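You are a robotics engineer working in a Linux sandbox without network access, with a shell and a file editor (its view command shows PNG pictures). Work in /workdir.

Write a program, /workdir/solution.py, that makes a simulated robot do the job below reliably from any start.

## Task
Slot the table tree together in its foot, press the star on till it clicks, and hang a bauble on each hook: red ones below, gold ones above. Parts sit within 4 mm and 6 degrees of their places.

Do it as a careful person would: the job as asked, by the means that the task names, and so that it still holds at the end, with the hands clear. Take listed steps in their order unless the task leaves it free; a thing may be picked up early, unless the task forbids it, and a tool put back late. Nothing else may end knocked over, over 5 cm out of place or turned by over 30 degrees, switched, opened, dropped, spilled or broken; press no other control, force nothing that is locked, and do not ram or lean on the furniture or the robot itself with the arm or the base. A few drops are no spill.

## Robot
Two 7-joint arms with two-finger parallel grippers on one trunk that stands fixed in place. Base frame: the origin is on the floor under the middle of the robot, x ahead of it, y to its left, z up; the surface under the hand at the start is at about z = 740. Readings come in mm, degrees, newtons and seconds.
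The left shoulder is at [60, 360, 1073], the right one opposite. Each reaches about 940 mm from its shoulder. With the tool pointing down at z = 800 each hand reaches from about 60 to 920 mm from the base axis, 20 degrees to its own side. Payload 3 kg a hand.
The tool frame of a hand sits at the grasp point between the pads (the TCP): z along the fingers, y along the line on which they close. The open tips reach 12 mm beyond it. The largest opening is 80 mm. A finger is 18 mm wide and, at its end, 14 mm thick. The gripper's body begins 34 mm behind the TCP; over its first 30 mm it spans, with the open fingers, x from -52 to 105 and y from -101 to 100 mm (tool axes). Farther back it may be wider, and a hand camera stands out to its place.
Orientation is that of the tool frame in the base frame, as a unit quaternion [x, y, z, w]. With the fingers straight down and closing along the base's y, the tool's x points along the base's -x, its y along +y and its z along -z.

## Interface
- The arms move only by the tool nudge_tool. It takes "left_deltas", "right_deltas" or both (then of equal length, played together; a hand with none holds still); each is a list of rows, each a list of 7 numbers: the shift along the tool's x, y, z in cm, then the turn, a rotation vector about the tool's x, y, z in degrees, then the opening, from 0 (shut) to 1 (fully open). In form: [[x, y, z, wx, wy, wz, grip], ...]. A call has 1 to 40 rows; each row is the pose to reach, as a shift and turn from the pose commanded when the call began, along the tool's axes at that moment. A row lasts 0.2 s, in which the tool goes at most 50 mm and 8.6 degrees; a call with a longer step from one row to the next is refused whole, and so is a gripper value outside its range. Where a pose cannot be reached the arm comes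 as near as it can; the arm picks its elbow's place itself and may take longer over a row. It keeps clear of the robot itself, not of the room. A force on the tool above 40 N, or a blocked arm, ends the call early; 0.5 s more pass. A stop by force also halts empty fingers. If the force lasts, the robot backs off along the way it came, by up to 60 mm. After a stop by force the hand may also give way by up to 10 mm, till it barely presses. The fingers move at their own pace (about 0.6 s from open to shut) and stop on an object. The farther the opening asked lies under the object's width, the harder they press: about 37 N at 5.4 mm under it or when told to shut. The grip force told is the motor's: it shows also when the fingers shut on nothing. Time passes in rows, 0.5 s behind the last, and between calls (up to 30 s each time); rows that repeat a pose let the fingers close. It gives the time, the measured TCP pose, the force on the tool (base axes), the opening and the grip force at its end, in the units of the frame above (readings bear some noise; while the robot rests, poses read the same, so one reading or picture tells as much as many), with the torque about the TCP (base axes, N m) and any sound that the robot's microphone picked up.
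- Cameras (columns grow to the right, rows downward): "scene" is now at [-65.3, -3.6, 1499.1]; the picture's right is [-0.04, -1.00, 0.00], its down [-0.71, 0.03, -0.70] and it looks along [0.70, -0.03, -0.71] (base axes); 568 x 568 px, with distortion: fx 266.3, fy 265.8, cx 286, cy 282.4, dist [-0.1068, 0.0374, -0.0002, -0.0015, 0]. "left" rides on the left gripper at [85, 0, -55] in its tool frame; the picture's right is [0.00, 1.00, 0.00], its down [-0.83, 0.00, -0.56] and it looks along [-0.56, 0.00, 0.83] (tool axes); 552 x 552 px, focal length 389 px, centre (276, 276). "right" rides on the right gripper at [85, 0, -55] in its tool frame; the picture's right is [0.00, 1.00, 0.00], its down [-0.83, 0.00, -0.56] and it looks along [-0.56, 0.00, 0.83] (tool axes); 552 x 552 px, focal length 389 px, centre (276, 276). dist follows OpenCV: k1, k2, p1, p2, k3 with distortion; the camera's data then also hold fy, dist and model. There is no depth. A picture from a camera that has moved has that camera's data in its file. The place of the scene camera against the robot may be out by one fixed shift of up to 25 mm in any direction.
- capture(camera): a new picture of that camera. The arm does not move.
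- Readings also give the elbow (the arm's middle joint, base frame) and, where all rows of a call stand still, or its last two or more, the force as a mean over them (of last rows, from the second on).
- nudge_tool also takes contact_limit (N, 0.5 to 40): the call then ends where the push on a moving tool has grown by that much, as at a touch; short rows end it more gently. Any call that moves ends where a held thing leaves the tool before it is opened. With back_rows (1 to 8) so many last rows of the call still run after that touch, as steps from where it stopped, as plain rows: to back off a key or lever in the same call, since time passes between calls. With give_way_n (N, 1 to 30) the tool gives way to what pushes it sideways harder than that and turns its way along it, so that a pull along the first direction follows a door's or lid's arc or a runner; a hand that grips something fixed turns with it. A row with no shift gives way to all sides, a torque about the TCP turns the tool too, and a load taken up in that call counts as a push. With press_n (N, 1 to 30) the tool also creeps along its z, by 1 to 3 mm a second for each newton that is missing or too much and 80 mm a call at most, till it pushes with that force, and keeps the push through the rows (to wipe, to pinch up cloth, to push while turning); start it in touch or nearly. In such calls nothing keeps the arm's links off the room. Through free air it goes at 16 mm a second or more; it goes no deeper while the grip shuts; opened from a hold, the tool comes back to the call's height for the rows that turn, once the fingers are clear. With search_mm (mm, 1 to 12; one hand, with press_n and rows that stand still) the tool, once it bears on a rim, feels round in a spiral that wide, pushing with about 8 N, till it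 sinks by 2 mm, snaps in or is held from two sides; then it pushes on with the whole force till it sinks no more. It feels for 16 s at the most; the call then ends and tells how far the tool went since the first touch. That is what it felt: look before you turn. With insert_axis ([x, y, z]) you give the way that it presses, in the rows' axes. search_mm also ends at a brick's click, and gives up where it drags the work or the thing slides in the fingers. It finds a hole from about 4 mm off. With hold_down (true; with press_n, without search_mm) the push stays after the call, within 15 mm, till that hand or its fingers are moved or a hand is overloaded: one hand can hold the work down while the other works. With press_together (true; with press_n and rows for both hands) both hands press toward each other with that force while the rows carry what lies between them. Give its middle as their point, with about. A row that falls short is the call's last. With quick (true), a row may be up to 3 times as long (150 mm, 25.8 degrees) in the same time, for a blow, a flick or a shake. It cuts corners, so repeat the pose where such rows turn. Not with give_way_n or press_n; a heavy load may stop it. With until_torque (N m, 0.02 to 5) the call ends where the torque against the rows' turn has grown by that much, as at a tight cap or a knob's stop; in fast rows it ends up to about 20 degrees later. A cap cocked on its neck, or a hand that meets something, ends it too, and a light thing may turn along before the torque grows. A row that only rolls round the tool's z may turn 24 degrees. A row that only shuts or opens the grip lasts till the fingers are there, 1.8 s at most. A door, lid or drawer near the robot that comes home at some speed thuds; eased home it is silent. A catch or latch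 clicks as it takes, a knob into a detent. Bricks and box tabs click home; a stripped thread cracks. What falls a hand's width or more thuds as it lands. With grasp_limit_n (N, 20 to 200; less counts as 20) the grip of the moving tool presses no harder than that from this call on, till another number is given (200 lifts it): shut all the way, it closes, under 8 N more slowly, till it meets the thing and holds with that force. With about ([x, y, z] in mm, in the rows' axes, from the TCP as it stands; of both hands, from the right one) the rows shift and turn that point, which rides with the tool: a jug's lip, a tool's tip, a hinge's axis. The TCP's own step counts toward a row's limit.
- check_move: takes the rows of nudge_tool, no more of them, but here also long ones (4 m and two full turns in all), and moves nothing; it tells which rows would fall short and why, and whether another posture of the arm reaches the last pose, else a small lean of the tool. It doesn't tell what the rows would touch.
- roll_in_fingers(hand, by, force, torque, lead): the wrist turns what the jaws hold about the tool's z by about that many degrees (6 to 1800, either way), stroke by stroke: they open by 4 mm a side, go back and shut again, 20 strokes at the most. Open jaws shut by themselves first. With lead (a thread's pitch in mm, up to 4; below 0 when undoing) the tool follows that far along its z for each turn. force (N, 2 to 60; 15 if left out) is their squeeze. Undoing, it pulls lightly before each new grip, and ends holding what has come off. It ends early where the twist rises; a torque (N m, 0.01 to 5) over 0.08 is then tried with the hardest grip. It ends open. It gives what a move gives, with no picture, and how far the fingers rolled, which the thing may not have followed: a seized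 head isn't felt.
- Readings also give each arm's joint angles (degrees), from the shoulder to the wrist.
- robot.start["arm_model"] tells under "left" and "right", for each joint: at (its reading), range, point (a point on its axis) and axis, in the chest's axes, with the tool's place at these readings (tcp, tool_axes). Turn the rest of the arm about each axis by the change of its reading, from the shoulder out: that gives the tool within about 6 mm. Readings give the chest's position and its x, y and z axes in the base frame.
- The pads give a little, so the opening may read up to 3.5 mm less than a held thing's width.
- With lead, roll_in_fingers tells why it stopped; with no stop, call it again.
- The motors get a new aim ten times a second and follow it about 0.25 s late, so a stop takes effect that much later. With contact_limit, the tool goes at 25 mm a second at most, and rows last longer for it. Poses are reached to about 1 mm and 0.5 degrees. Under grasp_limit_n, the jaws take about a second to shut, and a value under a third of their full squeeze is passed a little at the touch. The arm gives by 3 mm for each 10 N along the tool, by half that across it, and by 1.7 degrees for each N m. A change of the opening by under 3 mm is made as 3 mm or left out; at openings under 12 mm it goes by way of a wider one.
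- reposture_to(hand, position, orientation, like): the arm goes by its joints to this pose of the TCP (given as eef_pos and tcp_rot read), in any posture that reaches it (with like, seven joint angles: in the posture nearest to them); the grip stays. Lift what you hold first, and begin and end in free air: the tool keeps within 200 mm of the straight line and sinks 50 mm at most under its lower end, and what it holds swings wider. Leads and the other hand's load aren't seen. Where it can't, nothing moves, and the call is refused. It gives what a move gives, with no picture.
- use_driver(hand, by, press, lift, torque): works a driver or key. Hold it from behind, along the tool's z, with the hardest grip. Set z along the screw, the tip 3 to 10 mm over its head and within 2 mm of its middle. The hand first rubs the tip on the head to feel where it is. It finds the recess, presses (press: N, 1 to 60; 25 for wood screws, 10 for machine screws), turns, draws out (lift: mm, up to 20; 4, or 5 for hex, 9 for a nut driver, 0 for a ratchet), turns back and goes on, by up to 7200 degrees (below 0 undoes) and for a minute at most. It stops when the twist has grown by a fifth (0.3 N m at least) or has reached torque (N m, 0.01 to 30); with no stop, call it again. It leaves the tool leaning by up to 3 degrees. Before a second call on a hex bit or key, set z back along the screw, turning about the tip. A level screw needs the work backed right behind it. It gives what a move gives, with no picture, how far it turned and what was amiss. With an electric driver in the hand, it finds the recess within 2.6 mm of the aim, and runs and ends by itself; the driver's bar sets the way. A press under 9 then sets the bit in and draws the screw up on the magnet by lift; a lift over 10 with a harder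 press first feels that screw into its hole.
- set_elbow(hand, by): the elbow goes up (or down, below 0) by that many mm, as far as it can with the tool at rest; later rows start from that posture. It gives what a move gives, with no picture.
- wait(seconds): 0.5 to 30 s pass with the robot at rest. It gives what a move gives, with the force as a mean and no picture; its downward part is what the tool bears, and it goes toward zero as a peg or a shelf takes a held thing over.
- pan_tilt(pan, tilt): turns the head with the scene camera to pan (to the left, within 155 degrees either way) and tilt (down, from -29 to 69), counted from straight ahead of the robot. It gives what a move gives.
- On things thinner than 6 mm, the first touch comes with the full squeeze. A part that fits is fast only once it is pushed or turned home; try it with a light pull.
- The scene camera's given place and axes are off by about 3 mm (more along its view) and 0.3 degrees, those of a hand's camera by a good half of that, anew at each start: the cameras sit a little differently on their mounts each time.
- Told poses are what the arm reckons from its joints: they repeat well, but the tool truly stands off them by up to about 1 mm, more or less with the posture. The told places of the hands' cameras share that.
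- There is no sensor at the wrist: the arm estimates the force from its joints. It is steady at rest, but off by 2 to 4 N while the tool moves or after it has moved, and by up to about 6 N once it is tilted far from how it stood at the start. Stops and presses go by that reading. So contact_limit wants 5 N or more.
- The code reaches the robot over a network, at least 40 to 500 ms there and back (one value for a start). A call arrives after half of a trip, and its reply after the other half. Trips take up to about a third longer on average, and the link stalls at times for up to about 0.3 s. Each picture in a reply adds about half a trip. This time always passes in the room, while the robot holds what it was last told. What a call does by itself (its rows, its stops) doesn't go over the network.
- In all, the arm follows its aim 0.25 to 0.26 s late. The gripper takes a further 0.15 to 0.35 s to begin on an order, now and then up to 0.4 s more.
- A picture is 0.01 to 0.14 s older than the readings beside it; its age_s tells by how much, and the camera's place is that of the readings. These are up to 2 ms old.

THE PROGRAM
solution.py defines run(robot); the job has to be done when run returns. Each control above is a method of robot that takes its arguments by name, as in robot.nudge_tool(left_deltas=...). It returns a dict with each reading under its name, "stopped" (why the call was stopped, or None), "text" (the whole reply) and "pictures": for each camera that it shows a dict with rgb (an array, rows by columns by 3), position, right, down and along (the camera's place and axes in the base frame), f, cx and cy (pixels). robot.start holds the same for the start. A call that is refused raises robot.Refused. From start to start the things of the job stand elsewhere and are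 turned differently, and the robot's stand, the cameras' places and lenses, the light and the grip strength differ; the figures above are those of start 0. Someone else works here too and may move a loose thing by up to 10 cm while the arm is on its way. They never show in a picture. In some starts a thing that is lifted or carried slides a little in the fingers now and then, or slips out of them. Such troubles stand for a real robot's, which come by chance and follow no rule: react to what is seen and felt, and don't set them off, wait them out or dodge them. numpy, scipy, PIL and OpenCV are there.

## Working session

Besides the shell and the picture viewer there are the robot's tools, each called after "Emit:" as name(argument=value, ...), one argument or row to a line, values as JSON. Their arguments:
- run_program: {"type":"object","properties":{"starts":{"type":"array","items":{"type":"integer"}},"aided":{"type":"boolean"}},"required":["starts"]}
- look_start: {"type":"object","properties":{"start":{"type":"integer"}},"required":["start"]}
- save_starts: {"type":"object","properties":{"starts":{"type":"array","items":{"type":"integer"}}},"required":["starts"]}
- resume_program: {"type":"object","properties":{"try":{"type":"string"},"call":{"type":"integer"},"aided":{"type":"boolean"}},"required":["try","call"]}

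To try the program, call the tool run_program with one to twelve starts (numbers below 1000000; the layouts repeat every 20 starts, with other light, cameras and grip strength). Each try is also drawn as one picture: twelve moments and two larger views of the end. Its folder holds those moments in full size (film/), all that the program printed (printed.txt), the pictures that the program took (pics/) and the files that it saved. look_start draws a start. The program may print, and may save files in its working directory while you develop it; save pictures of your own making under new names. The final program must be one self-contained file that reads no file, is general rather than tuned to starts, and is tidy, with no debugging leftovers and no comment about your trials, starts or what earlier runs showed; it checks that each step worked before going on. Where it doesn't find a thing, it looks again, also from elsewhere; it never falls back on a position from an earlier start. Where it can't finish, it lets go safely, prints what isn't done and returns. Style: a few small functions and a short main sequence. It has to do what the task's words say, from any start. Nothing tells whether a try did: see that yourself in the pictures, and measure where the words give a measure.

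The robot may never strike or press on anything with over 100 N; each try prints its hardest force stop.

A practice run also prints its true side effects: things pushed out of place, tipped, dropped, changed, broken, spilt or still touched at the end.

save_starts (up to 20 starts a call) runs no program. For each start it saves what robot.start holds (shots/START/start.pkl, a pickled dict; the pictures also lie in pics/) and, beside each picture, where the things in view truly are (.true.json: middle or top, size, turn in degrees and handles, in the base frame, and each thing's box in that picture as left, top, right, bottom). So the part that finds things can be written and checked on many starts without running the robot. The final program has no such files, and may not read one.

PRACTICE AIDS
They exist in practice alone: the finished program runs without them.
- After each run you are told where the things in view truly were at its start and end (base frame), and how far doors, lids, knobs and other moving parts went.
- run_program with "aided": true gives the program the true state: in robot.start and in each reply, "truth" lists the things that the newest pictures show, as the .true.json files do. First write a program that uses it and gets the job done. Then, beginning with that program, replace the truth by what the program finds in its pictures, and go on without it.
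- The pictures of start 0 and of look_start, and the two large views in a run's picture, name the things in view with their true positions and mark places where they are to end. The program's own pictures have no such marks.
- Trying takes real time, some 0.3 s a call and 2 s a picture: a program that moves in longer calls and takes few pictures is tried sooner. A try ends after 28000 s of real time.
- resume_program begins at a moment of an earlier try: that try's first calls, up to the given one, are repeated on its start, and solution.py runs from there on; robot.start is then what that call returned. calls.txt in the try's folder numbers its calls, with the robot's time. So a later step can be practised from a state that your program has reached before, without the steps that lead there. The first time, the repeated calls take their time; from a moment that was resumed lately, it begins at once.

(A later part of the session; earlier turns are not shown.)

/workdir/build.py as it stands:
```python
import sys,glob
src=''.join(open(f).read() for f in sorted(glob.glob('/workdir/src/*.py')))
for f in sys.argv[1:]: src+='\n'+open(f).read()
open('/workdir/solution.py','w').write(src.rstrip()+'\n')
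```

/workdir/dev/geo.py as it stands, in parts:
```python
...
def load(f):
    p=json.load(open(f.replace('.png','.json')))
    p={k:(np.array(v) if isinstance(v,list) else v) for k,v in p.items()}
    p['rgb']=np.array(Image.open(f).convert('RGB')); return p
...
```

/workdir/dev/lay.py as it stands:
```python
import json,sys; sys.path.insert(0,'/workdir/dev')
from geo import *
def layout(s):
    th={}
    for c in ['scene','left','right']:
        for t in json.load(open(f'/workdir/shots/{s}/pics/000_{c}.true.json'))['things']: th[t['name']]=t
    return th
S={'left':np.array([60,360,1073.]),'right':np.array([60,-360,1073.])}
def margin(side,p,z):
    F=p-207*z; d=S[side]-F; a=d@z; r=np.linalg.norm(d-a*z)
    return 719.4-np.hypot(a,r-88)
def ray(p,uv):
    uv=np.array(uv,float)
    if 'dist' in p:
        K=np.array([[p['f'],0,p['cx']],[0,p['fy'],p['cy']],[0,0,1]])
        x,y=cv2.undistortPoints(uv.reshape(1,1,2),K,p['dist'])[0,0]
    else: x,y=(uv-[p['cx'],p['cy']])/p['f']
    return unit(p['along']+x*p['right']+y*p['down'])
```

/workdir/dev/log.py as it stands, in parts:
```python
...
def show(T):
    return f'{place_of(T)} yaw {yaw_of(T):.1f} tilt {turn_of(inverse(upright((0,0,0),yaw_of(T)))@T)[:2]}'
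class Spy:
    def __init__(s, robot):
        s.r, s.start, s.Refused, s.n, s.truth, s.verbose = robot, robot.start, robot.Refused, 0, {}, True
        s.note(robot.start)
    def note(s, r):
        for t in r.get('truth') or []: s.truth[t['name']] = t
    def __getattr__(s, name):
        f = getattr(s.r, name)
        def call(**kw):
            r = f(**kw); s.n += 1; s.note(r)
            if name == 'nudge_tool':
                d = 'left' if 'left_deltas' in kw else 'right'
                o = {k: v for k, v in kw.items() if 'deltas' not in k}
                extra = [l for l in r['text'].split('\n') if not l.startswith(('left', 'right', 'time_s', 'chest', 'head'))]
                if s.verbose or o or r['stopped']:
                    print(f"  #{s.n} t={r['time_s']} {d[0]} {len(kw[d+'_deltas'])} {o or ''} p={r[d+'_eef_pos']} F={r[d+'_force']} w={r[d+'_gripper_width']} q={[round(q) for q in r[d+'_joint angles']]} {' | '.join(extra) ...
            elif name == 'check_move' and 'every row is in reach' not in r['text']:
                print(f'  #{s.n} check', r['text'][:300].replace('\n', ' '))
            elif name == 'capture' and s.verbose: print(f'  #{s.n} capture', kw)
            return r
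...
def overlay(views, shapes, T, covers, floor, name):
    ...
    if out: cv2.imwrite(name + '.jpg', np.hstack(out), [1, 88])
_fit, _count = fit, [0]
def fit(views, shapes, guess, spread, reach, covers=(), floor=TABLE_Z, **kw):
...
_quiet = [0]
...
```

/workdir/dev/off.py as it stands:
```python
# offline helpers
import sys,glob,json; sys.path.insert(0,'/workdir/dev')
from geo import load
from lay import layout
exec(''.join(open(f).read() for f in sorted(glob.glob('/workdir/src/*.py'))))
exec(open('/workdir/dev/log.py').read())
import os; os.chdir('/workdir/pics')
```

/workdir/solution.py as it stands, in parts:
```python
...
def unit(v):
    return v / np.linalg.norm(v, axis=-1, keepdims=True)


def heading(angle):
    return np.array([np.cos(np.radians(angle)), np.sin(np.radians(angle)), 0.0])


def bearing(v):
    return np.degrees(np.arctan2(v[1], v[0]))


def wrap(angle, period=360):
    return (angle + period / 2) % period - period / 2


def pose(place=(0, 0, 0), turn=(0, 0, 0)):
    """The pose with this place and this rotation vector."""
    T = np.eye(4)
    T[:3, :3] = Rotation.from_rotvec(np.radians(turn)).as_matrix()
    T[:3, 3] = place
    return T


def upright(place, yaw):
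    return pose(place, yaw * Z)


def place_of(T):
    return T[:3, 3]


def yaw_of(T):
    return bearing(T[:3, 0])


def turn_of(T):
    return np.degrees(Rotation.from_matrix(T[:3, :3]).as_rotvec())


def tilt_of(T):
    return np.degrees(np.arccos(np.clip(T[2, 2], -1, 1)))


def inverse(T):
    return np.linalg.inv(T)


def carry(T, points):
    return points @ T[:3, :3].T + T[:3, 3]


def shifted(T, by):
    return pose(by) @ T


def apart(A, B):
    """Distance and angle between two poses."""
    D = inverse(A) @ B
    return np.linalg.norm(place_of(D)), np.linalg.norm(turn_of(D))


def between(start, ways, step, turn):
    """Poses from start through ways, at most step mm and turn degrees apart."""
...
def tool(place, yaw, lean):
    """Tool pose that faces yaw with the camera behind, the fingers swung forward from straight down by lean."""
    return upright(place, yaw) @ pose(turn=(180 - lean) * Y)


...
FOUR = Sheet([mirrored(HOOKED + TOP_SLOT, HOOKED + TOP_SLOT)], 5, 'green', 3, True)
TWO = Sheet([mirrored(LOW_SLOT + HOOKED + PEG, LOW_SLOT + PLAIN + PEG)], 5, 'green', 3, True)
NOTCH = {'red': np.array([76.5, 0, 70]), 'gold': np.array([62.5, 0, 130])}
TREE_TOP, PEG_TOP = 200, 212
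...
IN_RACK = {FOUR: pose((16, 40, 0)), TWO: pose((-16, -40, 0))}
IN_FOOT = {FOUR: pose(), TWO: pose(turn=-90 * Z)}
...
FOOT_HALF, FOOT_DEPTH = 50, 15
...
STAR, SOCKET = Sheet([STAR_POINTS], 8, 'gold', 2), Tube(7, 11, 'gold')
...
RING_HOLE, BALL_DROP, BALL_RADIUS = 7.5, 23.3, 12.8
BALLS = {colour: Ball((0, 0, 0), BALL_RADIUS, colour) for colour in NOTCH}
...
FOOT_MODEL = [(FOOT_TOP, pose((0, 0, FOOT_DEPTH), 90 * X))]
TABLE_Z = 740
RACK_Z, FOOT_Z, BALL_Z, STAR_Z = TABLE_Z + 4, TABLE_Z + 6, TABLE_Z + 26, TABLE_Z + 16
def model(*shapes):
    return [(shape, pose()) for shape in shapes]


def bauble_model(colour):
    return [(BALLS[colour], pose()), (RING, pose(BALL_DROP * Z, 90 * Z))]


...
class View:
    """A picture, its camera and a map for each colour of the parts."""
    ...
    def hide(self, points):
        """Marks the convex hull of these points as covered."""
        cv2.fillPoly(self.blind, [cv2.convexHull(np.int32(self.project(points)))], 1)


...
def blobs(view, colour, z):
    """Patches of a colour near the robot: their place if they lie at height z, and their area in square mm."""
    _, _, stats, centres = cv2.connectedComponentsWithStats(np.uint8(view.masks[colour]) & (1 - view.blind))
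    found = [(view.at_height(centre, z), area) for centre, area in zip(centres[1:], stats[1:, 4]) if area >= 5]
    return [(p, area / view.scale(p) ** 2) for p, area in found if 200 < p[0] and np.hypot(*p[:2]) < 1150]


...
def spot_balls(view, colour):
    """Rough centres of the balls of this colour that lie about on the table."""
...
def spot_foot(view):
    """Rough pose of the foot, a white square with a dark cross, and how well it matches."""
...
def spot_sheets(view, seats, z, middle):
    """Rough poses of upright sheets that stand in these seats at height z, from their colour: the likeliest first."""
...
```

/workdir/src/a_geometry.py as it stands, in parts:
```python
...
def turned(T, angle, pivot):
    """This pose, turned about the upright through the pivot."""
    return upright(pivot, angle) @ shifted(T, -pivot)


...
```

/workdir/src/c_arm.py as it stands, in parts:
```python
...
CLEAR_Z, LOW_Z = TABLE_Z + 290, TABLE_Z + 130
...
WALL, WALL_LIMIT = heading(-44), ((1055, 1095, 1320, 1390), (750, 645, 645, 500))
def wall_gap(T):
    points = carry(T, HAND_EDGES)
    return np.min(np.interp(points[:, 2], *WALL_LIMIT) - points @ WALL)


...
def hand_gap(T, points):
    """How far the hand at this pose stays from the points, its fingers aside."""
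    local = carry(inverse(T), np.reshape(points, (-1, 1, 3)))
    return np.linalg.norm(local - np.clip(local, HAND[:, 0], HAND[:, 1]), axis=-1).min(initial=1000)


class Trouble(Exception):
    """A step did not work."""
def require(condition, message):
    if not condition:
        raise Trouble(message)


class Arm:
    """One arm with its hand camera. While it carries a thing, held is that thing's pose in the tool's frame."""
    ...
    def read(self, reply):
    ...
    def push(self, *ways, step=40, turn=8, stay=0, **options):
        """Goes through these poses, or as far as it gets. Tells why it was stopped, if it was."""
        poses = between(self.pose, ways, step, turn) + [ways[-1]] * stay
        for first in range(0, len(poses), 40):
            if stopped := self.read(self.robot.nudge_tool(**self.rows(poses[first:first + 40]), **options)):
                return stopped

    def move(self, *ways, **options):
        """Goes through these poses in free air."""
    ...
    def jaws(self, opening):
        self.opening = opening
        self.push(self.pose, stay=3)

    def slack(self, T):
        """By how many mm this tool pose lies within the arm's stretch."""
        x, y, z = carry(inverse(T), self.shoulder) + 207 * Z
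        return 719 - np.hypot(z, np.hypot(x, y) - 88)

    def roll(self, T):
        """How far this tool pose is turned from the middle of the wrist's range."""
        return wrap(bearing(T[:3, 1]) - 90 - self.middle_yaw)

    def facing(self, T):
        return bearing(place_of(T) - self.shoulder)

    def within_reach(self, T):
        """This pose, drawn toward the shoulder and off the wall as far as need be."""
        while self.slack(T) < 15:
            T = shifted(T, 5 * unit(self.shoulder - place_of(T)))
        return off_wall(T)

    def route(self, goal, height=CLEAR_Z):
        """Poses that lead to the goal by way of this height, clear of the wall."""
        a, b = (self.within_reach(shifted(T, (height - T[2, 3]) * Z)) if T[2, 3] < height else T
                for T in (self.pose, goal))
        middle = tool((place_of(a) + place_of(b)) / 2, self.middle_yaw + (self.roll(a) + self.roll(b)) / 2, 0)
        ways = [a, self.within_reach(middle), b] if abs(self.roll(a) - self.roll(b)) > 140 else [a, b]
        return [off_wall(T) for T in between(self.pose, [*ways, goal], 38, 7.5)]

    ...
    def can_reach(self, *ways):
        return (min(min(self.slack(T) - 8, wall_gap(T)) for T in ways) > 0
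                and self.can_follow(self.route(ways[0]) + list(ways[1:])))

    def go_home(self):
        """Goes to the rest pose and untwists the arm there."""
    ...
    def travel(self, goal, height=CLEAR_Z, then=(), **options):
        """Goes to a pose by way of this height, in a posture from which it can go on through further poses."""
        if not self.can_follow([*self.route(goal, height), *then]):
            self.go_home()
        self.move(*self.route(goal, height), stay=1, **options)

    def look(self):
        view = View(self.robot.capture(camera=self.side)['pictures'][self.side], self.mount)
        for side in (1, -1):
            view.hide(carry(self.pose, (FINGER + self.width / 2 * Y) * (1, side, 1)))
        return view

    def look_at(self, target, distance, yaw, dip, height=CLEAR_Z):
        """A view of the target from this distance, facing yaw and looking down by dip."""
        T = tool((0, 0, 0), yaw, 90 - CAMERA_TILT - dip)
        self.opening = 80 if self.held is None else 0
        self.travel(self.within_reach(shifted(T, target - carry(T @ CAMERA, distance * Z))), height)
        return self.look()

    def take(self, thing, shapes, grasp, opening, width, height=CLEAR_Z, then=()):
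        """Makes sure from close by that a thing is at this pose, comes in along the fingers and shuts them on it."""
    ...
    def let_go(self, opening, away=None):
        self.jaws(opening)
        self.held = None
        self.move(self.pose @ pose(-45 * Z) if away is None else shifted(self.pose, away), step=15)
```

```bash
cd /workdir && python - <<'EOF'
p='src/c_arm.py'; s=open(p).read()
s=s.replace('''    def route(self, goal, height=CLEAR_Z):
        """Poses that lead to the goal by way of this height, clear of the wall."""
''','''    def route(self, goal, height=None):
        """Poses that lead to the goal clear of the wall, by way of this height or of one that clears the tree."""
        hanging = 0 if self.held is None else np.linalg.norm(place_of(self.held))
        height = height or max(CLEAR_Z, FOOT_Z + PEG_TOP + 12 + hanging)
''')
s=s.replace('height=CLEAR_Z','height=None')
open(p,'w').write(s)
EOF
cat > src/d_find.py <<'EOF'
# ---------------------------------------------------------------- finding things

SWEEP = [np.array([x, y, TABLE_Z]) for x, y in ((720, 30), (820, 230), (520, -160), (600, 200), (660, -220))]


def seek(arm, spot, near, name, height=None):
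    """Looks for a thing where it is expected, then all over the table. Gives what was spotted and the view."""
    for target, distance, by in [(p, 350, height) for p in near] + [(p, 480, None) for p in SWEEP]:
        view = arm.look_at(target, distance, arm.facing(pose(target)), 55, by)
        found = spot(view)
        if found is not None:
            return found, view
    raise Trouble(f'the {name} is nowhere to be seen')


def sharpen_foot(view):
    foot, score = spot_foot(view)
    if score > 0.2:
        foot, share, _ = fit([view], FOOT_MODEL, foot, (8, 8, 0, 0, 0, 5), 8)
        if share > 0.6:
            return foot


def calibrate(arm, near):
    """Works out how the hand camera sits on its mount from views all round the foot. Gives the foot's pose."""
    foot, view = seek(arm, sharpen_foot, near, 'foot')
    views = [view] + [arm.look_at(place_of(foot), distance, arm.facing(foot) + turn, dip)
                      for distance, turn, dip in ((320, -40, 60), (380, 0, 38), (320, 40, 60))]
    foot, share, mount = fit(views, FOOT_MODEL, foot, (5, 5, 1, 0, 0, 3), 8, mount_spread=(2, 2, 2, 0.3, 0.3, 0.3))
    require(share > 0.8, 'the views of the foot do not agree')
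    arm.mount = mount
    return foot


def fit_halves(views, poses):
    """Refines the poses of halves that may cover each other. Gives them with the share of their edges found."""
    poses, shares = dict(poses), {}
    for half in list(poses) * len(poses):
        covers = [(other, T) for other, T in poses.items() if other is not half]
        poses[half], shares[half], _ = fit(views, model(half), poses[half], (5, 5, 3, 3, 1, 3), 8, covers, FOOT_Z + 18)
    return poses, min(shares.values())


def side_views(arm, base):
    return [arm.look_at(carry(base, 100 * Z), 340, arm.facing(base) + aside, 35) for aside in (30, -30)]


def find_in_rack(arm, seats, near, foot):
    """Poses of halves that stand together in these seats, away from the foot."""
    def spot(view):
        return next((T for T in spot_sheets(view, seats, RACK_Z, 105) if apart(T, foot)[0] > 70), None)

    holder, view = seek(arm, spot, [p + 60 * Z for p in near], 'tree half')
    views = [view] + side_views(arm, holder)
    guesses = [T for T in map(spot, views) if T is not None and apart(T, holder)[0] < 60]
    tried = [fit_halves(views, {half: T @ pose(turn=turn * Z) @ seat for half, seat in seats.items()})
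             for T in guesses for turn in (0, 180)]
    poses, share = max(tried, key=lambda fitted: fitted[1])
    require(share > 0.45, 'the tree halves do not show clearly')
    return poses


def spot_tree(view, tree):
    """Rough poses of the halves in the foot, after a move from these poses."""
    base = tree[FOUR]
    seats = {half: inverse(base) @ T for half, T in tree.items()}
    for T in spot_sheets(view, seats, FOOT_Z, 105):
        if apart(T, base)[0] < 130:
            moved = upright(place_of(T), yaw_of(base) + wrap(yaw_of(T) - yaw_of(base), 180 / len(tree)))
            return {half: moved @ seat for half, seat in seats.items()}


def find_tree(arm, tree):
    """Poses of the halves that stand in the foot, given their last known ones."""
    poses, share = fit_halves(side_views(arm, tree[FOUR]), tree)
    if share < 0.45:
        tree, view = seek(arm, lambda view: spot_tree(view, tree), [carry(tree[FOUR], 60 * Z)], 'tree')
        poses, share = fit_halves([view] + side_views(arm, tree[FOUR]), tree)
    require(share > 0.45, 'the tree does not show clearly')
    require(all(abs(T[2, 3] - FOOT_Z) < 3 and tilt_of(T) < 4 for T in poses.values()), 'a half is not home')
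    return poses


def spot_star(view):
    for star in spot_sheets(view, {STAR: pose()}, STAR_Z, 30):
        star, share, _ = fit([view], model(STAR), star, (4, 4, 0, 0, 0, 10), 4)
        if share > 0.55:
            return star


def find_star(arm, near):
    star, view = seek(arm, spot_star, near, 'star')
    views = [view, arm.look_at(carry(star, 30 * Z), 190, wrap(yaw_of(star) + 110, 180) + 10, 50)]
    star, share, _ = fit(views, model(STAR), star, (4, 4, 2, 2, 2, 6), 4)
    require(share > 0.5, 'the star does not show clearly')
    return star


def spot_baubles(view):
    """The baubles in this view that stand on their board, each as its colour and its pose."""
    found = []
    for colour in NOTCH:
        for centre in spot_balls(view, colour):
            ball, share, _ = fit([view], model(BALLS[colour]), pose(centre), (4, 4, 1, 0, 0, 0), 5)
            if share > 0.4:
                rings = [fit([view], bauble_model(colour)[1:], ball @ pose(turn=yaw * Z), (0, 0, 0, 3, 3, 12), 3)
                         for yaw in range(-90, 90, 20)]
                bauble, share, _ = max(rings, key=lambda ring: ring[1])
                if share > 0.4:
                    found.append((colour, bauble))
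    return found


def find_baubles(arm, colour, near, hanging):
    """The baubles in a view that shows one of this colour, apart from those that hang at the given poses."""
    def spot(view):
        for T in hanging:
            view.hide(carry(T, np.array(list(itertools.product((-14, 14), (-14, 14), (-14, 34))))))
        found = spot_baubles(view)
        return found if colour in dict(found) else None

    return seek(arm, spot, near, colour + ' bauble', LOW_Z)[0]


EOF
cat > src/e_tree.py <<'EOF'
# ---------------------------------------------------------------- slotting the halves together

def crown_grasp(lean, back=0):
    """Grasp on the faces of a half's crown, beside its middle, where the other half leaves room for the fingers."""
    return tool((17 + lean / 13, 0, 181 - lean / 5), 180, lean) @ pose(-back * Z)


CROWN_GRASPS = [crown_grasp(lean) for lean in (30, 45, 15)]
DRAG_GRASPS = [(tool((0, -6.5, 52), 90, 50), 80, 44), (crown_grasp(45, 6), 32, 5), (crown_grasp(30, 4), 32, 5)]
RACK_OUTLINE = np.array([(x, y, 0) for x in np.linspace(-105, 105, 11) for y in np.linspace(-85, 85, 9)]
                        + [(-16, -170, 0)])


def crown_slack(arm, half_pose):
    return max(arm.slack(half_pose @ grasp) for grasp in CROWN_GRASPS)


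def rack_goal(arm, half, rack, home, foot):
    """The pose nearest to its home, clear of the foot, at which the rack has this half well within reach."""
    def gap(T):
        return np.linalg.norm(carry(inverse(foot) @ T, RACK_OUTLINE)[:, :2], axis=1).min() - FOOT_HALF * np.sqrt(2)

    back = arm.facing(home) + 180
    moves = itertools.product(range(0, 200, 8), range(-20, 21, 10), range(-60, 61, 10))
    for far, turn, way in sorted(moves, key=lambda move: max(move[0], 1.7 * abs(move[1])) + 0.1 * move[0]):
        goal = shifted(home, far * heading(back + way)) @ pose(turn=turn * Z)
        if (crown_slack(arm, goal @ IN_RACK[half]) > 24
                and min(map(gap, between(rack, [goal], 10, 5))) > min(12, gap(rack) - 1)):
            return goal
    raise Trouble('there is no room to slide the rack within reach')


def slide_rack(arm, handle, goal):
    """Slides the rack to a goal by the two-hook half, which stands in it at the pose handle."""
    for grasp, opening, width in DRAG_GRASPS:
        start, end = handle @ grasp, goal @ IN_RACK[TWO] @ grasp
        if arm.can_reach(start @ pose(-45 * Z), start, end):
            arm.take(handle, model(TWO), grasp, opening, width, then=[end])
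            try:
                return arm.move(shifted(end, (start[2, 3] - end[2, 3]) * Z), step=8, turn=2.5)
            finally:
                arm.let_go(opening)
    raise Trouble('the rack is out of reach')


def bring_within_reach(job, half):
    """Slides the rack, if need be, so that the half can be taken and the rack is left near its home."""
    for _ in range(3):
        poses = find_in_rack(job.left, IN_RACK if half is FOUR else {TWO: pose()}, job.near['rack'], job.foot)
        now = poses[TWO] @ inverse(IN_RACK[TWO])
        now = upright(place_of(now), yaw_of(now))
        job.near['rack'] = [place_of(poses[TWO])]
        home = now if job.rack_home is None else job.rack_home
        far, angle = apart(home, now)
        if crown_slack(job.left, poses[half]) > 12 and (half is FOUR or (far < 44 and angle < 26)):
            return poses[half]
        job.rack_home, goal = home, rack_goal(job.left, half, now, home, job.foot)
        slide_rack(job.left, poses[TWO], goal)
        job.near['rack'] = [place_of(goal)]
    raise Trouble('the rack does not follow the hand')


def take_half(job, half):
    """Lifts a half out of the rack by its crown."""
    arm, found, seat = job.left, bring_within_reach(job, half), job.foot @ IN_FOOT[half]
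    if half is FOUR:
        found = found @ pose(turn=180 * round(wrap(225 - yaw_of(found)) / 180) * Z)
    for grasp in CROWN_GRASPS:
        start = found @ grasp
        if arm.slack(seat @ grasp) > 8 and arm.can_reach(start @ pose(-45 * Z), start, shifted(start, 25 * Z)):
            arm.take(found, model(half), grasp, 32, 5)
            arm.move(shifted(arm.pose, 25 * Z), step=6)
            return arm.move(arm.within_reach(shifted(arm.pose, 135 * Z + 45 * found[:3, 0])), step=25)
    raise Trouble('the half is out of reach')


def inspect_half(job, half):
    """Holds the half up short of the foot, where the other hand's camera sees how it lies in the fingers."""
    left, right, held = job.left, job.right, job.left.held
    left.travel(tool(place_of(job.foot) + 130 * heading(150) + 400 * Z, -30, 15), step=25, turn=6)
    view = right.look_at(carry(left.pose @ held, 100 * Z), 340, 60, 5)
    right.go_home()
    seen, share, _ = fit([view], model(half), left.pose @ held, (4, 3, 4, 0.5, 4, 0.5), 10)
    require(share > 0.45, 'the half is not in the hand')
    pinch, slip = place_of(inverse(held)), inverse(left.pose @ held) @ seen
    slide = (carry(slip, pinch) - pinch) * (1, 0, 1)
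    left.held = held @ pose(pinch + slide * (np.abs(slide) > 3.5), turn_of(slip) * Y) @ pose(-pinch)
    return left.held


def lower_half(arm, held, seat):
    """Lowers the held half into the foot, feeling for the slot on either side, and lets it go."""
    for miss in (0, 0, 1, -1, 2, -2):
        goal = seat @ pose(miss * Y)
        arm.move(shifted(goal, (FOOT_DEPTH + 7) * Z) @ inverse(held), step=10, stay=1)
        down = place_of(goal) - place_of(arm.pose @ held)
        touched = arm.push(shifted(arm.pose, down + (FOOT_DEPTH + 5) * Z), shifted(arm.pose, down - 4 * Z),
                           step=1.5, contact_limit=6)
        height = (inverse(seat) @ arm.pose @ held)[2, 3]
        require(arm.held is not None and (touched or height > -3), 'the half has not met the foot')
        if height < 6:
            return arm.let_go(32)
    raise Trouble('the half does not find its slot')


def stand_four(job):
    """Stands the four-hook half in the foot."""
    arm = job.left
    if arm.held is None:
        take_half(job, FOUR)
    held = inspect_half(job, FOUR)
    foot = sharpen_foot(arm.look())
    require(foot is not None, 'the foot does not show')
    if apart(foot, job.foot)[0] > 3 or abs(wrap(yaw_of(foot) - yaw_of(job.foot), 90)) > 2:
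        job.set_foot(foot)
    arm.travel(shifted(job.foot, 60 * Z) @ inverse(held), then=[job.foot @ inverse(held)], step=25, turn=6)
    lower_half(arm, held, job.foot)
    job.tree = {FOUR: job.foot}


def slot_two(job):
    """Slides the two-hook half down over the four-hook half and into the foot."""
    arm = job.left
    if arm.held is None:
        job.tree = find_tree(arm, job.tree)
        take_half(job, TWO)
    held = inspect_half(job, TWO)
    view = arm.look()
    tree, share = fit_halves([view], job.tree)
    if share < 0.45:
        tree, share = fit_halves([view], spot_tree(view, job.tree) or job.tree)
    require(share > 0.45, 'the four-hook half does not show')
    if apart(tree[FOUR], job.tree[FOUR])[0] > 4:
        job.tree = tree
    four = job.tree[FOUR]
    job.foot = upright((*carry(four, 100 * Z)[:2], four[2, 3]), yaw_of(four))
    seat = job.foot @ IN_FOOT[TWO]
    arm.travel(shifted(seat, (TREE_TOP + 25) * Z) @ inverse(held), then=[seat @ inverse(held)], step=25, turn=6)
    arm.move(shifted(seat, (TREE_TOP + 6) * Z) @ inverse(held), step=10, stay=1)
    caught = arm.push(shifted(seat, (FOOT_DEPTH + 7) * Z) @ inverse(held), step=3, contact_limit=8)
    require(not caught, 'the halves do not slide together')
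    lower_half(arm, held, seat)
    job.tree[TWO] = seat
    arm.go_home()


EOF
cat > src/f_star.py <<'EOF'
# ---------------------------------------------------------------- pressing the star on

STAR_GRASP = tool(34 * Z, 0, 20)


def take_star(job):
    arm, star = job.right, find_star(job.right, job.near['board'])
    job.near['board'] = [place_of(star) + 60 * heading(yaw_of(star) + wrap(135 - yaw_of(star) - 90, 180) + 90) * 0]
    star = star @ pose(turn=180 * round(wrap(45 - yaw_of(star)) / 180) * Z)
    arm.take(star, model(STAR, SOCKET), STAR_GRASP, 32, 8)
    arm.move(shifted(arm.pose, 20 * Z), arm.within_reach(shifted(arm.pose, 60 * Z)), step=10)


def sight_peg(view, tree, star):
    """Where the tree's top lies from the star's socket in this view: true across the view, rough along it."""
    across = np.cross(Z, place_of(star) - place_of(view.pose))
    half = max(tree, key=lambda half: abs(across @ tree[half][:3, 0]))
    covers = [(other, T) for other, T in tree.items() if other is not half] + [(STAR, star)]
    seen, share, _ = fit([view], model(half), tree[half], (3, 3, 3, 0, 0, 0), 6, covers, FOOT_Z + 130)
    socket, socket_share, _ = fit([view], model(SOCKET), star, (3, 3, 3, 0, 0, 0), 5)
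    require(min(share, socket_share) > 0.4, 'the star is not over the peg')
    return carry(seen, TREE_TOP * Z) - place_of(socket)


def line_up_star(job, top):
    """Sights the held star over the peg with both cameras. Gives the way from its socket to the tree's top."""
    right, left, held = job.right, job.left, job.right.held
    for hover in (30, 20, 20, 20):
        right.move(shifted(top, (hover + 4) * Z) @ inverse(held), shifted(top, hover * Z) @ inverse(held), stay=1)
        own = right.look()
        side = left.look_at(place_of(top) + 20 * Z, 270, yaw_of(top) - 65, 15) if hover == 30 else left.look()
        star, share, _ = fit([side], model(STAR, SOCKET), right.pose @ held, (4, 3, 4, 0, 5, 0), 8)
        require(share > 0.3, 'the star is not in the hand')
        tilt = turn_of(inverse(right.pose @ held) @ star)[1]
        rays = [place_of(top) - place_of(view.pose) for view in (own, side)]
        a, b = (unit(np.cross(Z, ray)) for ray in rays)
        c = unit(np.cross(rays[1], b))
        own_way, side_way = sight_peg(own, job.tree, right.pose @ held), sight_peg(side, job.tree, star)
        way = np.linalg.solve([a, b, c], [a @ own_way, b @ side_way, c @ side_way])
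        print('way', way, tilt)
        if hover == 20 and np.hypot(*way[:2]) < 1.2 and abs(tilt) < 2:
            return way
        star = right.pose @ held @ pose(turn=tilt * (abs(tilt) > 1.5) * Y)
        held = right.held = inverse(right.pose) @ shifted(star, place_of(top) - way - place_of(star))
    raise Trouble('the star does not line up with the peg')


def press_star(job):
    """Sets the star on the peg and presses it till it clicks."""
    arm = job.right
    job.tree = find_tree(arm, job.tree)
    if arm.held is None:
        take_star(job)
    top = upright(carry(job.tree[TWO], TREE_TOP * Z), arm.facing(job.foot) - 40)
    arm.travel(shifted(top, 34 * Z) @ inverse(arm.held), then=[top @ inverse(arm.held)])
    arm.heard, held = '', arm.held
    for _ in range(4):
        way = line_up_star(job, top)
        seat = shifted(arm.pose, way)
        arm.push(shifted(seat, 16 * Z), shifted(seat, -2 * Z), step=1.5, contact_limit=6)
        require(arm.held is not None, 'the star has left the hand')
        print('star depth', arm.pose[2, 3] - seat[2, 3])
        if arm.pose[2, 3] - seat[2, 3] < 7:
            break
    else:
        raise Trouble('the star does not find the peg')
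    down = (-arm.pose[2, :3]).tolist()
    for force in (15, 23, 30, 35):
        if 'snap' not in arm.heard:
            arm.push(arm.pose, stay=8, press_n=force, insert_axis=down)
    arm.push(arm.pose, stay=8, press_n=2, insert_axis=down)
    require('snap' in arm.heard, 'the star does not click')
    job.star = inverse(job.tree[TWO]) @ top
    arm.let_go(32)
    job.left.go_home()


EOF
sed -i "/job.near\['board'\] = \[place_of(star) + 60/d" src/f_star.py
cat > src/g_baubles.py <<'EOF'
# ---------------------------------------------------------------- hanging the baubles

RING_GRASP = tool(BALL_DROP * Z, 0, 40) @ pose(-6 * Z)
SIDES = {'far': (FOUR, 180), 'left': (TWO, 0), 'near': (FOUR, 0)}


def side_pose(tree, side):
    """The frame of the half that bears this side's hooks, with x toward them."""
    half, turn = SIDES[side]
    return tree[half] @ pose(turn=turn * Z)


def on_hook(side, colour, out=0, up=0):
    """The pose of a bauble that hangs in its notch, or so far out from there and above."""
    return side @ pose(NOTCH[colour] + (out, 0, up + 0.4 - RING_HOLE - BALL_DROP), 180 * Z)


def bauble_points(baubles):
    return [carry(T, z * Z) for _, T in baubles for z in (0, BALL_DROP - 3)]


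def loose_baubles(job, colour):
    hanging = [on_hook(side_pose(job.tree, side), kind) for side, kind in job.hung]
    baubles = find_baubles(job.right, colour, job.near['board'], hanging)
    job.near['board'] = [np.mean([place_of(T) for _, T in baubles], axis=0)]
    return baubles


def turn_tree(job, angle):
    """Turns the tree in its foot by the star, as far toward this angle as the wrist allows."""
    arm, star = job.right, job.tree[TWO] @ job.star
    star = upright(place_of(star), yaw_of(star))
    for stroke, lean in itertools.product((angle, angle / 2, angle / 4), (0, 15, 30)):
        grasps = [tool(38 * Z, flip, lean) for flip in (0, 180)]
        grasp = min(grasps, key=lambda grasp: abs(wrap(arm.roll(star @ grasp) + stroke / 2)))
        arc = [star @ pose(turn=a * Z) @ grasp for a in np.linspace(0, stroke, 2 + int(abs(stroke) / 5))]
        if arm.can_reach(*arc):
            arm.take(star, model(STAR, SOCKET), grasp, 32, 8, then=arc)
            start = arm.pose
            try:
                return arm.move(*arc[1:])
            finally:
                done = bearing(arm.pose[:3, 1]) - bearing(start[:3, 1])
                job.tree = {half: turned(T, done, place_of(star)) for half, T in job.tree.items()}
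                arm.let_go(32)
    raise Trouble('the star is out of reach')


def bring_round(job, side, baubles):
    """Turns the tree till the hand gets at this side's hooks, clear of the wall and of the loose baubles."""
    def room(T):
        hands = [on_hook(T, colour, out) @ RING_GRASP for colour in NOTCH for out in (0, 20, 40)]
        return min(min(hand_gap(H, bauble_points(baubles)) - BALL_RADIUS, wall_gap(H), job.right.slack(H) - 10)
                   for H in hands)

    ahead = job.right.facing(job.tree[FOUR]) + 180
    for _ in range(4):
        now = side_pose(job.tree, side)
        if abs(wrap(yaw_of(now) - ahead)) < 45 and room(now) > 3:
            return
        liked = job.foot_yaw if side == 'near' else ahead
        ways = [ahead + turn for turn in range(-40, 41, 5)]
        way = min(ways, key=lambda way: (-min(room(upright(place_of(now), way)), 12), abs(wrap(way - liked))))
        turn_tree(job, wrap(way - yaw_of(now) - 60) + 60)
        job.tree = find_tree(job.right, job.tree)
    raise Trouble('the tree does not come round')


def take_bauble(arm, colour, baubles):
    """Lifts the bauble of this colour that the hand gets at best."""
    def room(T):
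        others = bauble_points([other for other in baubles if apart(other[1], T)[0] > 5])
        return min(hand_gap(T @ RING_GRASP, others) - BALL_RADIUS, wall_gap(T @ RING_GRASP))

    choices = [T @ pose(turn=180 * round(wrap(30 - yaw_of(T)) / 180) * Z) for kind, T in baubles if kind == colour]
    bauble = min(choices, key=lambda T: (room(T) < 0, place_of(T) @ T[:3, 0]))
    views = [arm.look_at(carry(bauble, 10 * Z), 170, yaw_of(bauble) - 20, 45, LOW_Z)]
    bauble, share, _ = fit(views, bauble_model(colour), bauble, (2, 2, 0.5, 3, 3, 5), 4)
    require(share > 0.4, 'the bauble is no longer where it was seen')
    arm.take(bauble, bauble_model(colour), RING_GRASP, 34, 20, LOW_Z - 20)
    arm.move(shifted(arm.pose, 15 * Z), shifted(arm.pose, (LOW_Z - arm.pose[2, 3]) * Z), step=15)


def sight_hook(job, side, colour):
    """Looks how the held bauble lies in the fingers, and whether the tree still stands where it did."""
    arm, view = job.right, job.right.look()
    require(arm.held is not None, 'the bauble has left the hand')
    seen, share, _ = fit([view], bauble_model(colour), arm.pose @ arm.held, (1, 1, 3, 3, 3, 0), 5)
    require(share > 0.4, 'the bauble does not show in the hand')
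    print('inhand', show(inverse(arm.pose @ arm.held) @ seen))
    arm.held = inverse(arm.pose) @ seen
    across = TWO if SIDES[side][0] is FOUR else FOUR
    half, share, _ = fit([view], model(across), job.tree[across], (2, 2, 2, 0, 0, 0), 5, floor=FOOT_Z + 18)
    print('across', show(inverse(job.tree[across]) @ half), share)
    return share > 0.25 and apart(half, job.tree[across])[0] < 3.5


def thread_bauble(job, side, colour):
    """Passes the held bauble's ring over the tip of its hook, lowers it into the notch and lets it go."""
    def grip(out, up):
        return on_hook(side_pose(job.tree, side), colour, out, up) @ inverse(arm.held)

    arm = job.right
    arm.travel(grip(25, 6.5), LOW_Z, then=[grip(0, 6.5), grip(0, 0), grip(70, 30)])
    if not sight_hook(job, side, colour):
        arm.move(grip(70, 30))
        job.tree = find_tree(arm, job.tree)
        raise Trouble('the tree has moved')
    arm.move(grip(14, 6.5), grip(0, 6.5), step=4, stay=1)
    arm.move(grip(0, 0.5), step=2, stay=1)
    arm.let_go(32, away=70 * side_pose(job.tree, side)[:3, 0] + 30 * Z)


def hang_bauble(job, side, colour):
    """Hangs a bauble of this colour on its hook on this side of the tree."""
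    arm = job.right
    if arm.held is None:
        baubles = loose_baubles(job, colour)
        bring_round(job, side, baubles)
        take_bauble(arm, colour, baubles)
    thread_bauble(job, side, colour)
    place = on_hook(side_pose(job.tree, side), colour)
    seen, share, _ = fit([arm.look()], bauble_model(colour), place, (1.5, 2, 3, 3, 3, 3), 5)
    print('hung', show(inverse(place) @ seen), share)
    require(share > 0.4, 'the bauble does not hang on its hook')
    job.hung.append((side, colour))


EOF
cat > src/h_main.py <<'EOF'
# ---------------------------------------------------------------- the job

TRIES = 4


class Job:
    """The two arms and what is known of the things on the table."""

    def __init__(self, robot):
        self.robot, self.left, self.right = robot, Arm(robot, 'left'), Arm(robot, 'right')
        self.foot = self.foot_yaw = self.rack_home = self.tree = self.star = None
        self.hung = []
        scene = View(robot.start['pictures']['scene'])
        foot, _ = spot_foot(scene)
        greens = sorted(blobs(scene, 'green', RACK_Z + 105), key=lambda blob: -blob[1])
        reds = [p for p, area in blobs(scene, 'red', BALL_Z) if area < 1500 and p @ WALL < WALL_LIMIT[1][0]]
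        self.near = {'foot': [] if foot is None else [place_of(foot)], 'rack': [p - 105 * Z for p, _ in greens[:1]],
                     'board': [np.median(reds, axis=0)] if reds else []}

    def set_foot(self, foot):
        """Takes the slot for the four-hook half that lies most nearly along the wall, with x toward the robot."""
        self.foot_yaw = 225 + wrap(yaw_of(foot) - 225, 90)
        self.foot = upright(place_of(foot), self.foot_yaw)


def survey(job):
    job.left.go_home()
    job.near['foot'] = [place_of(calibrate(job.right, job.near['foot']))]
    job.right.go_home()
    job.set_foot(calibrate(job.left, job.near['foot']))


def draw_back(job):
    """Takes both hands out of the work after a step has gone wrong."""
    reply = job.robot.wait(seconds=1)
    for arm in (job.left, job.right):
        arm.read(reply)
        if arm.held is None:
            arm.jaws(max(arm.opening, 34))
            arm.push(arm.pose @ pose(-30 * Z), step=15)
            arm.go_home()


def succeeds(job, step, *details):
    """Carries out a step, afresh each time that it goes wrong. Tells whether it worked."""
    for attempt in range(TRIES):
        try:
            if attempt:
                draw_back(job)
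            step(job, *details)
            return True
        except (Trouble, job.robot.Refused) as trouble:
            print(f'{step.__name__}: {trouble}')
    return False


def clear_hands(job):
    for arm in (job.left, job.right):
        arm.go_home()


def run(robot):
    job = Job(robot)
    steps = [('find the foot', survey), ('stand the four-hook half in the foot', stand_four),
             ('slot the two-hook half in', slot_two), ('press the star on', press_star)]
    steps += [(f'hang a {colour} bauble on the {side} side', hang_bauble, side, colour)
              for side in SIDES for colour in NOTCH]
    while steps and succeeds(job, *steps[0][1:]):
        steps.pop(0)
    succeeds(job, clear_hands)
    print('Not done: ' + ', '.join(step[0] for step in steps) + '.' if steps else 'The tree is done.')
EOF
python - <<'EOF'
p='/workdir/dev/log.py'; s=open(p).read()
a=s.index('_fit, _count = fit, [0]')
s=s[:a]+'''_fit, _count, _quiet, _shares = fit, [0], [0], []
def fit(views, shapes, guess, spread, reach, covers=(), floor=TABLE_Z, **kw):
    T, share, mount = _fit(views, shapes, guess, spread, reach, covers, floor, **kw)
    if _quiet[0]: return T, share, mount
    _count[0] += 1
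    import sys
    print(f'  fit{_count[0]} {sys._getframe(1).f_code.co_name} {shapes[0][0].colour} n={len(views)} share={share:.2f} {show(T)}' + (f' mount {place_of(mount)} {turn_of(mount).round(2).tolist()}' if kw else ''))
    if share < 0.6: overlay(views, shapes, T, covers, floor, f'fit{_count[0]}')
    return T, share, mount
def lit(T): return f'pose({place_of(T).round(2).tolist()}, {turn_of(T).round(3).tolist()})'
def _hush(f, tell):
    def g(*a, **k):
        _quiet[0] += 1
        try: r = f(*a, **k)
        finally: _quiet[0] -= 1
        print('  ' + f.__name__, tell(r)); return r
    return g
fit_halves = _hush(fit_halves, lambda r: f'{r[1]:.2f} ' + ' '.join(('four ' if h is FOUR else 'two ') + show(T) for h, T in r[0].items()))
spot_baubles = _hush(spot_baubles, lambda r: ' '.join(f'{c[0]}{place_of(T)[:2].round()}{yaw_of(T):.0f}' for c, T in r))
'''
s=s.replace('''            elif name == 'capture' and''','''            elif name == 'reposture_to': print(f'  #{s.n} reposture', kw['hand'], r['time_s'], r[kw['hand'] + '_joint angles'], r['stopped'])
            elif name == 'capture' and''')
s=s.replace("print(f'  #{s.n} check', r['text'][:300].replace('\\n', ' '))","print(f'  #{s.n} check', r['text'][:200].replace('\\n', ' '))")
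s=s.replace("if s.verbose or o or r['stopped']:","if s.verbose or o or r['stopped'] or 'heard' in r['text']:")
open(p,'w').write(s)
open('/workdir/dev/main.py','w').write('''_run, _succeeds = run, succeeds
import builtins, time
_log = open('log.txt', 'w')
def print(*a):
    builtins.print(*a, file=_log, flush=True)
    t = ' '.join(map(str, a))
    if t.split(':')[0] in ('survey', 'stand_four', 'slot_two', 'press_star', 'hang_bauble', 'clear_hands', 'Not done') or t.startswith('The tree'): builtins.print(t[:130])
def succeeds(job, step, *d):
    print(f'== {step.__name__} {d} call {job.robot.n} t {job.robot.t}')
    import pickle
    pickle.dump({'foot': job.foot, 'foot_yaw': job.foot_yaw, 'rack_home': job.rack_home, 'star': job.star, 'hung': job.hung, 'near': job.near, 'tree': job.tree and {h is FOUR: T for h, T in job.tree.items()}, 'mounts': (job.left.mount, job.right.mount)}, open(f'state{job.robot.n}.pkl', 'wb'))
    return _succeeds(job, step, *d)
def run(robot):
    robot = Spy(robot); robot.verbose = False
    _run(robot)
''')
s=open(p).read()
s=s.replace("s.note(robot.start)\n","s.note(robot.start)\n",1).replace("    def note(s, r):\n","    def note(s, r):\n        s.t = r.get('time_s', getattr(s, '__dict__').get('t', 0))\n")
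open(p,'w').write(s)
EOF
python build.py dev/log.py dev/main.py && python -m pyflakes solution.py 2>/dev/null | head; cat > /tmp/t.py <<'EOF'
exec(open('/workdir/dev/off.py').read())
import pickle
class R: pass
for s in range(20):
    r=R(); r.start=pickle.load(open(f'/workdir/shots/{s}/start.pkl','rb')); j=Job(r); th=layout(s)
    print(s,[ (k,[np.round(p[:2]-np.array(th.get(n,th['two-hook tree half'])['centre'][:2])).tolist() for p in j.near[k]]) for k,n in (('foot','tree foot'),('rack','tree board'),('board','bauble board'))])
EOF
python /tmp/t.py
```

```text
0 [('foot', [[-10.0, 7.0]]), ('rack', [[25.0, -63.0]]), ('board', [[-29.0, 11.0]])]
1 [('foot', [[-12.0, -3.0]]), ('rack', [[1.0, -42.0]]), ('board', [[-64.0, -2.0]])]
2 [('foot', [[4.0, -2.0]]), ('rack', [[11.0, -43.0]]), ('board', [[-8.0, -0.0]])]
3 [('foot', [[-12.0, -6.0]]), ('rack', [[-31.0, 24.0]]), ('board', [[-31.0, -4.0]])]
4 [('foot', [[-27.0, -3.0]]), ('rack', []), ('board', [[-29.0, 28.0]])]
5 [('foot', [[-5.0, 7.0]]), ('rack', []), ('board', [[-5.0, 32.0]])]
6 [('foot', [[1.0, 4.0]]), ('rack', []), ('board', [[-23.0, 5.0]])]
7 [('foot', [[0.0, 5.0]]), ('rack', [[14.0, -37.0]]), ('board', [[-25.0, 8.0]])]
8 [('foot', [[-6.0, 10.0]]), ('rack', [[9.0, -31.0]]), ('board', [[-9.0, 12.0]])]
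9 [('foot', [[-10.0, -6.0]]), ('rack', [[44.0, -73.0]]), ('board', [[-10.0, 5.0]])]
10 [('foot', [[-13.0, 5.0]]), ('rack', [[11.0, -37.0]]), ('board', [[-9.0, 19.0]])]
11 [('foot', [[2.0, 2.0]]), ('rack', [[40.0, -17.0]]), ('board', [[-1.0, 6.0]])]
12 [('foot', [[2.0, 8.0]]), ('rack', [[38.0, -20.0]]), ('board', [[0.0, 9.0]])]
13 [('foot', [[-16.0, 12.0]]), ('rack', []), ('board', [[-43.0, 14.0]])]
14 [('foot', [[-6.0, 3.0]]), ('rack', [[8.0, -17.0]]), ('board', [[-5.0, 18.0]])]
15 [('foot', [[-34.0, -5.0]]), ('rack', [[-61.0, -51.0]]), ('board', [[-28.0, 49.0]])]
16 [('foot', [[-8.0, 8.0]]), ('rack', [[15.0, -25.0]]), ('board', [[-9.0, 30.0]])]
17 [('foot', [[-6.0, 0.0]]), ('rack', [[6.0, -42.0]]), ('board', [[-6.0, 27.0]])]
18 [('foot', [[-12.0, -10.0]]), ('rack', [[10.0, -43.0]]), ('board', [[-12.0, 5.0]])]
19 [('foot', [[-16.0, 6.0]]), ('rack', [[39.0, -59.0]]), ('board', [[-19.0, 7.0]])]
```

```bash
cd /workdir && python - <<'EOF'
p='src/h_main.py'; s=open(p).read()
a=s.index("        self.hung = []"); b=s.index("    def set_foot")
s=s[:a]+"        self.near, self.hung = {}, []\n\n"+s[b:]
s=s.replace('''def survey(job):
    job.left.go_home()
''','''def survey(job):
    """Sees roughly where things are, and calibrates both hand cameras on the foot."""
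    clear_hands(job)
    scene = View(job.robot.capture(camera='scene')['pictures']['scene'])
    foot, _ = spot_foot(scene)
    greens = sorted(blobs(scene, 'green', RACK_Z + 105), key=lambda blob: -blob[1])
    reds = [p for p, area in blobs(scene, 'red', BALL_Z) if area < 1500 and p @ WALL < WALL_LIMIT[1][0]]
    job.near = {'foot': [] if foot is None else [place_of(foot)], 'rack': [p - 105 * Z for p, _ in greens[:1]],
                'board': [np.median(reds, axis=0)] if reds else []}
''')
open(p,'w').write(s)
EOF
cat > /tmp/t.py <<'EOF'
exec(open('/workdir/dev/off.py').read())
import pickle
from scipy.spatial import cKDTree
class R: pass
def dense(sh):
    g=np.stack(np.meshgrid(np.arange(-84,85,3.),0,np.arange(0,213,3.)),-1).reshape(-1,3)
    poly=np.float32(sh.loops[0][:,[0,2]])
    return np.array([p for p in g if cv2.pointPolygonTest(poly,(p[0],p[2]),False)>=0])
D={h:dense(h) for h in (FOUR,TWO)}
for s in range(20):
    r=R(); r.start=pickle.load(open(f'/workdir/shots/{s}/start.pkl','rb')); L=Arm(r,'left'); th=layout(s)
    f=th['four-hook tree half']; four=upright((*f['centre'][:2],744),f['yaw']); rack=four@inverse(IN_RACK[FOUR]); ft=th['tree foot']; foot=upright((*ft['centre'][:2],746),ft['yaw'])
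    moved=0
    if crown_slack(L,four)<=12: rack2=rack_goal(L,FOUR,rack,rack,foot); moved=apart(rack,rack2); rack=rack2; four=rack@IN_RACK[FOUR]
    two=rack@IN_RACK[TWO]; kd=cKDTree(carry(two,D[TWO])); out=[]
    for g in CROWN_GRASPS:
        if min(L.slack(four@g),L.slack(shifted(four@g,25*Z)),L.slack(four@g@pose(-45*Z)))>8:
            L.held=inverse(g); p0=shifted(four@g,25*Z); p1=L.within_reach(shifted(p0,135*Z+45*four[:3,0])); L.pose=p1
            path=between(p0,[p1]+L.route(tool(place_of(foot)+130*heading(150)+400*Z,-30,15)),8,3)
            out=[round(np.degrees(np.arccos(-g[2,2]))),round(min(kd.query(carry(T@L.held,D[FOUR]))[0].min() for T in path)),round(p1[2,3]-p0[2,3]),round(wall_gap(four@g))]; break
    print(s,np.round(moved),out, 'seat slack',[round(L.slack(upright(place_of(foot),225+wrap(ft['yaw']-225,90))@IN_FOOT[h]@g)) for h in (FOUR,TWO)])
EOF
python /tmp/t.py
```

```text
0 0 [30, 80, 135, 131] seat slack [97, 103]
1 [ 0. 10.] [45, 80, 135, 89] seat slack [141, 198]
2 0 [30, 80, 135, 178] seat slack [103, 170]
3 0 [30, 59, 135, 86] seat slack [46, 136]
4 0 [30, 80, 135, 116] seat slack [105, 155]
5 0 [30, 80, 135, 116] seat slack [132, 177]
6 0 [30, 80, 135, 132] seat slack [113, 144]
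7 [24. 10.] [45, 71, 135, 74] seat slack [57, 231]
8 0 [45, 71, 135, 64] seat slack [53, 183]
9 [24. 20.] [45, 77, 135, 72] seat slack [133, 169]
10 0 [30, 80, 135, 127] seat slack [25, 147]
11 [112.  20.] [30, 54, 135, 72] seat slack [114, 131]
12 [24. 10.] [30, 48, 135, 62] seat slack [122, 136]
13 0 [30, 80, 135, 126] seat slack [61, 199]
14 [ 0. 20.] [30, 48, 135, 62] seat slack [73, 152]
15 [16. 10.] [30, 52, 135, 73] seat slack [62, 146]
16 [40. 20.] [30, 52, 135, 58] seat slack [125, 205]
17 0 [30, 59, 135, 83] seat slack [21, 153]
18 [48. 20.] [30, 53, 135, 59] seat slack [152, 204]
19 0 [30, 55, 135, 76] seat slack [132, 114]
```

```bash
cd /workdir && python build.py dev/log.py dev/main.py
```

```text
(no output)
```

Emit:
run_program(
  starts=[20,22],
)

```text
start 20: the program ran to its end; ended at 148 s after 99 calls; force stops 0; side effects: tree lower is still touched; picture: runs/026_start20/film.png
truly, at the start (base frame, mm): tree foot middle [730.0, -47.0, 750.0], turned -164.0 degrees; four-hook tree half middle [837.0, 201.0, 844.0], turned -131.0 degrees; two-hook tree half middle [791.0, 270.0, 850.0], turned -131.0 degrees; hanging bauble middle [489.0, -112.0, 776.0], turned -122.0 degrees; hanging bauble middle [508.0, -194.0, 776.0], turned -122.0 degrees; hanging bauble middle [457.0, -162.0, 776.0], turned -122.0 degrees; hanging bauble middle [540.0, -143.0, 776.0], turned -122.0 degrees; hanging bauble middle [426.0, -213.0, 776.0], turned -122.0 degrees; hanging bauble middle [477.0, -245.0, 776.0], turned -122.0 degrees; tree star middle [559.0, -226.0, 785.0], turned 148.0 degrees; bauble board middle [508.0, -194.0, 751.0], turned -122.0 degrees; tree board middle [818.0, 240.0, 748.0], turned -131.0 degrees
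truly, at the end (base frame, mm): tree foot middle [730.0, -47.0, 750.0], turned -164.0 degrees; four-hook tree half middle [362.0, 311.0, 971.0], turned 180.0 degrees; two-hook tree half middle [791.0, 270.0, 850.0], turned -131.0 degrees; hanging bauble middle [489.0, -112.0, 776.0], turned -122.0 degrees; hanging bauble middle [508.0, -194.0, 776.0], turned -122.0 degrees; hanging bauble middle [457.0, -162.0, 776.0], turned -122.0 degrees; hanging bauble middle [540.0, -143.0, 776.0], turned -122.0 degrees; hanging bauble middle [426.0, -213.0, 776.0], turned -122.0 degrees; hanging bauble middle [477.0, -245.0, 776.0], turned -122.0 degrees; tree star middle [559.0, -226.0, 785.0], turned 148.0 degrees; bauble board middle [508.0, -194.0, 751.0], turned -122.0 degrees
stand_four: the foot does not show
stand_four: the foot does not show
stand_four: the foot does not show
stand_four: the foot does not show
Not done: stand the four-hook half in the foot, slot the two-hook half in, press the star on, hang a red bauble on the far side, h

start 22: the program ran to its end; ended at 348 s after 239 calls; force stops 0; side effects: tree star is still touched; picture: runs/026_start22/film.png
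truly, at the start (base frame, mm): tree foot middle [706.0, 0.0, 750.0], turned -141.0 degrees; four-hook tree half middle [789.0, 175.0, 844.0], turned -149.0 degrees; two-hook tree half middle [766.0, 254.0, 850.0], turned -149.0 degrees; hanging bauble middle [485.0, -49.0, 776.0], turned -129.0 degrees; hanging bauble middle [493.0, -134.0, 776.0], turned -129.0 degrees; hanging bauble middle [447.0, -96.0, 776.0], turned -129.0 degrees; hanging bauble middle [531.0, -88.0, 776.0], turned -129.0 degrees; hanging bauble middle [408.0, -142.0, 776.0], turned -129.0 degrees; hanging bauble middle [455.0, -180.0, 776.0], turned -129.0 degrees; tree star middle [539.0, -172.0, 785.0], turned 141.0 degrees; bauble board middle [493.0, -134.0, 751.0], turned -129.0 degrees; tree board middle [782.0, 217.0, 748.0], turned -149.0 degrees
truly, at the end (base frame, mm): tree foot middle [706.0, -1.0, 750.0], turned -141.0 degrees; four-hook tree half middle [706.0, -1.0, 846.0], turned -141.0 degrees; two-hook tree half middle [699.0, 8.0, 852.0], turned 129.0 degrees; hanging bauble middle [485.0, -49.0, 776.0], turned -129.0 degrees; hanging bauble middle [493.0, -134.0, 776.0], turned -129.0 degrees; hanging bauble middle [447.0, -96.0, 776.0], turned -129.0 degrees; hanging bauble middle [531.0, -88.0, 776.0], turned -129.0 degrees; hanging bauble middle [408.0, -142.0, 776.0], turned -129.0 degrees; hanging bauble middle [455.0, -180.0, 776.0], turned -129.0 degrees; tree star middle [368.0, -310.0, 1045.0], turned 90.0 degrees; bauble board middle [493.0, -134.0, 751.0], turned -129.0 degrees
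press_star: the star does not line up with the peg
press_star: the tree does not show clearly
press_star: the tree does not show clearly
press_star: the tree does not show clearly
Not done: press the star on, hang a red bauble on the far side, hang a gold bauble on the far side, hang a red bauble on the left
```

```bash
cd /workdir; ls runs | tail -2
```

```text
026_start20
026_start22
```

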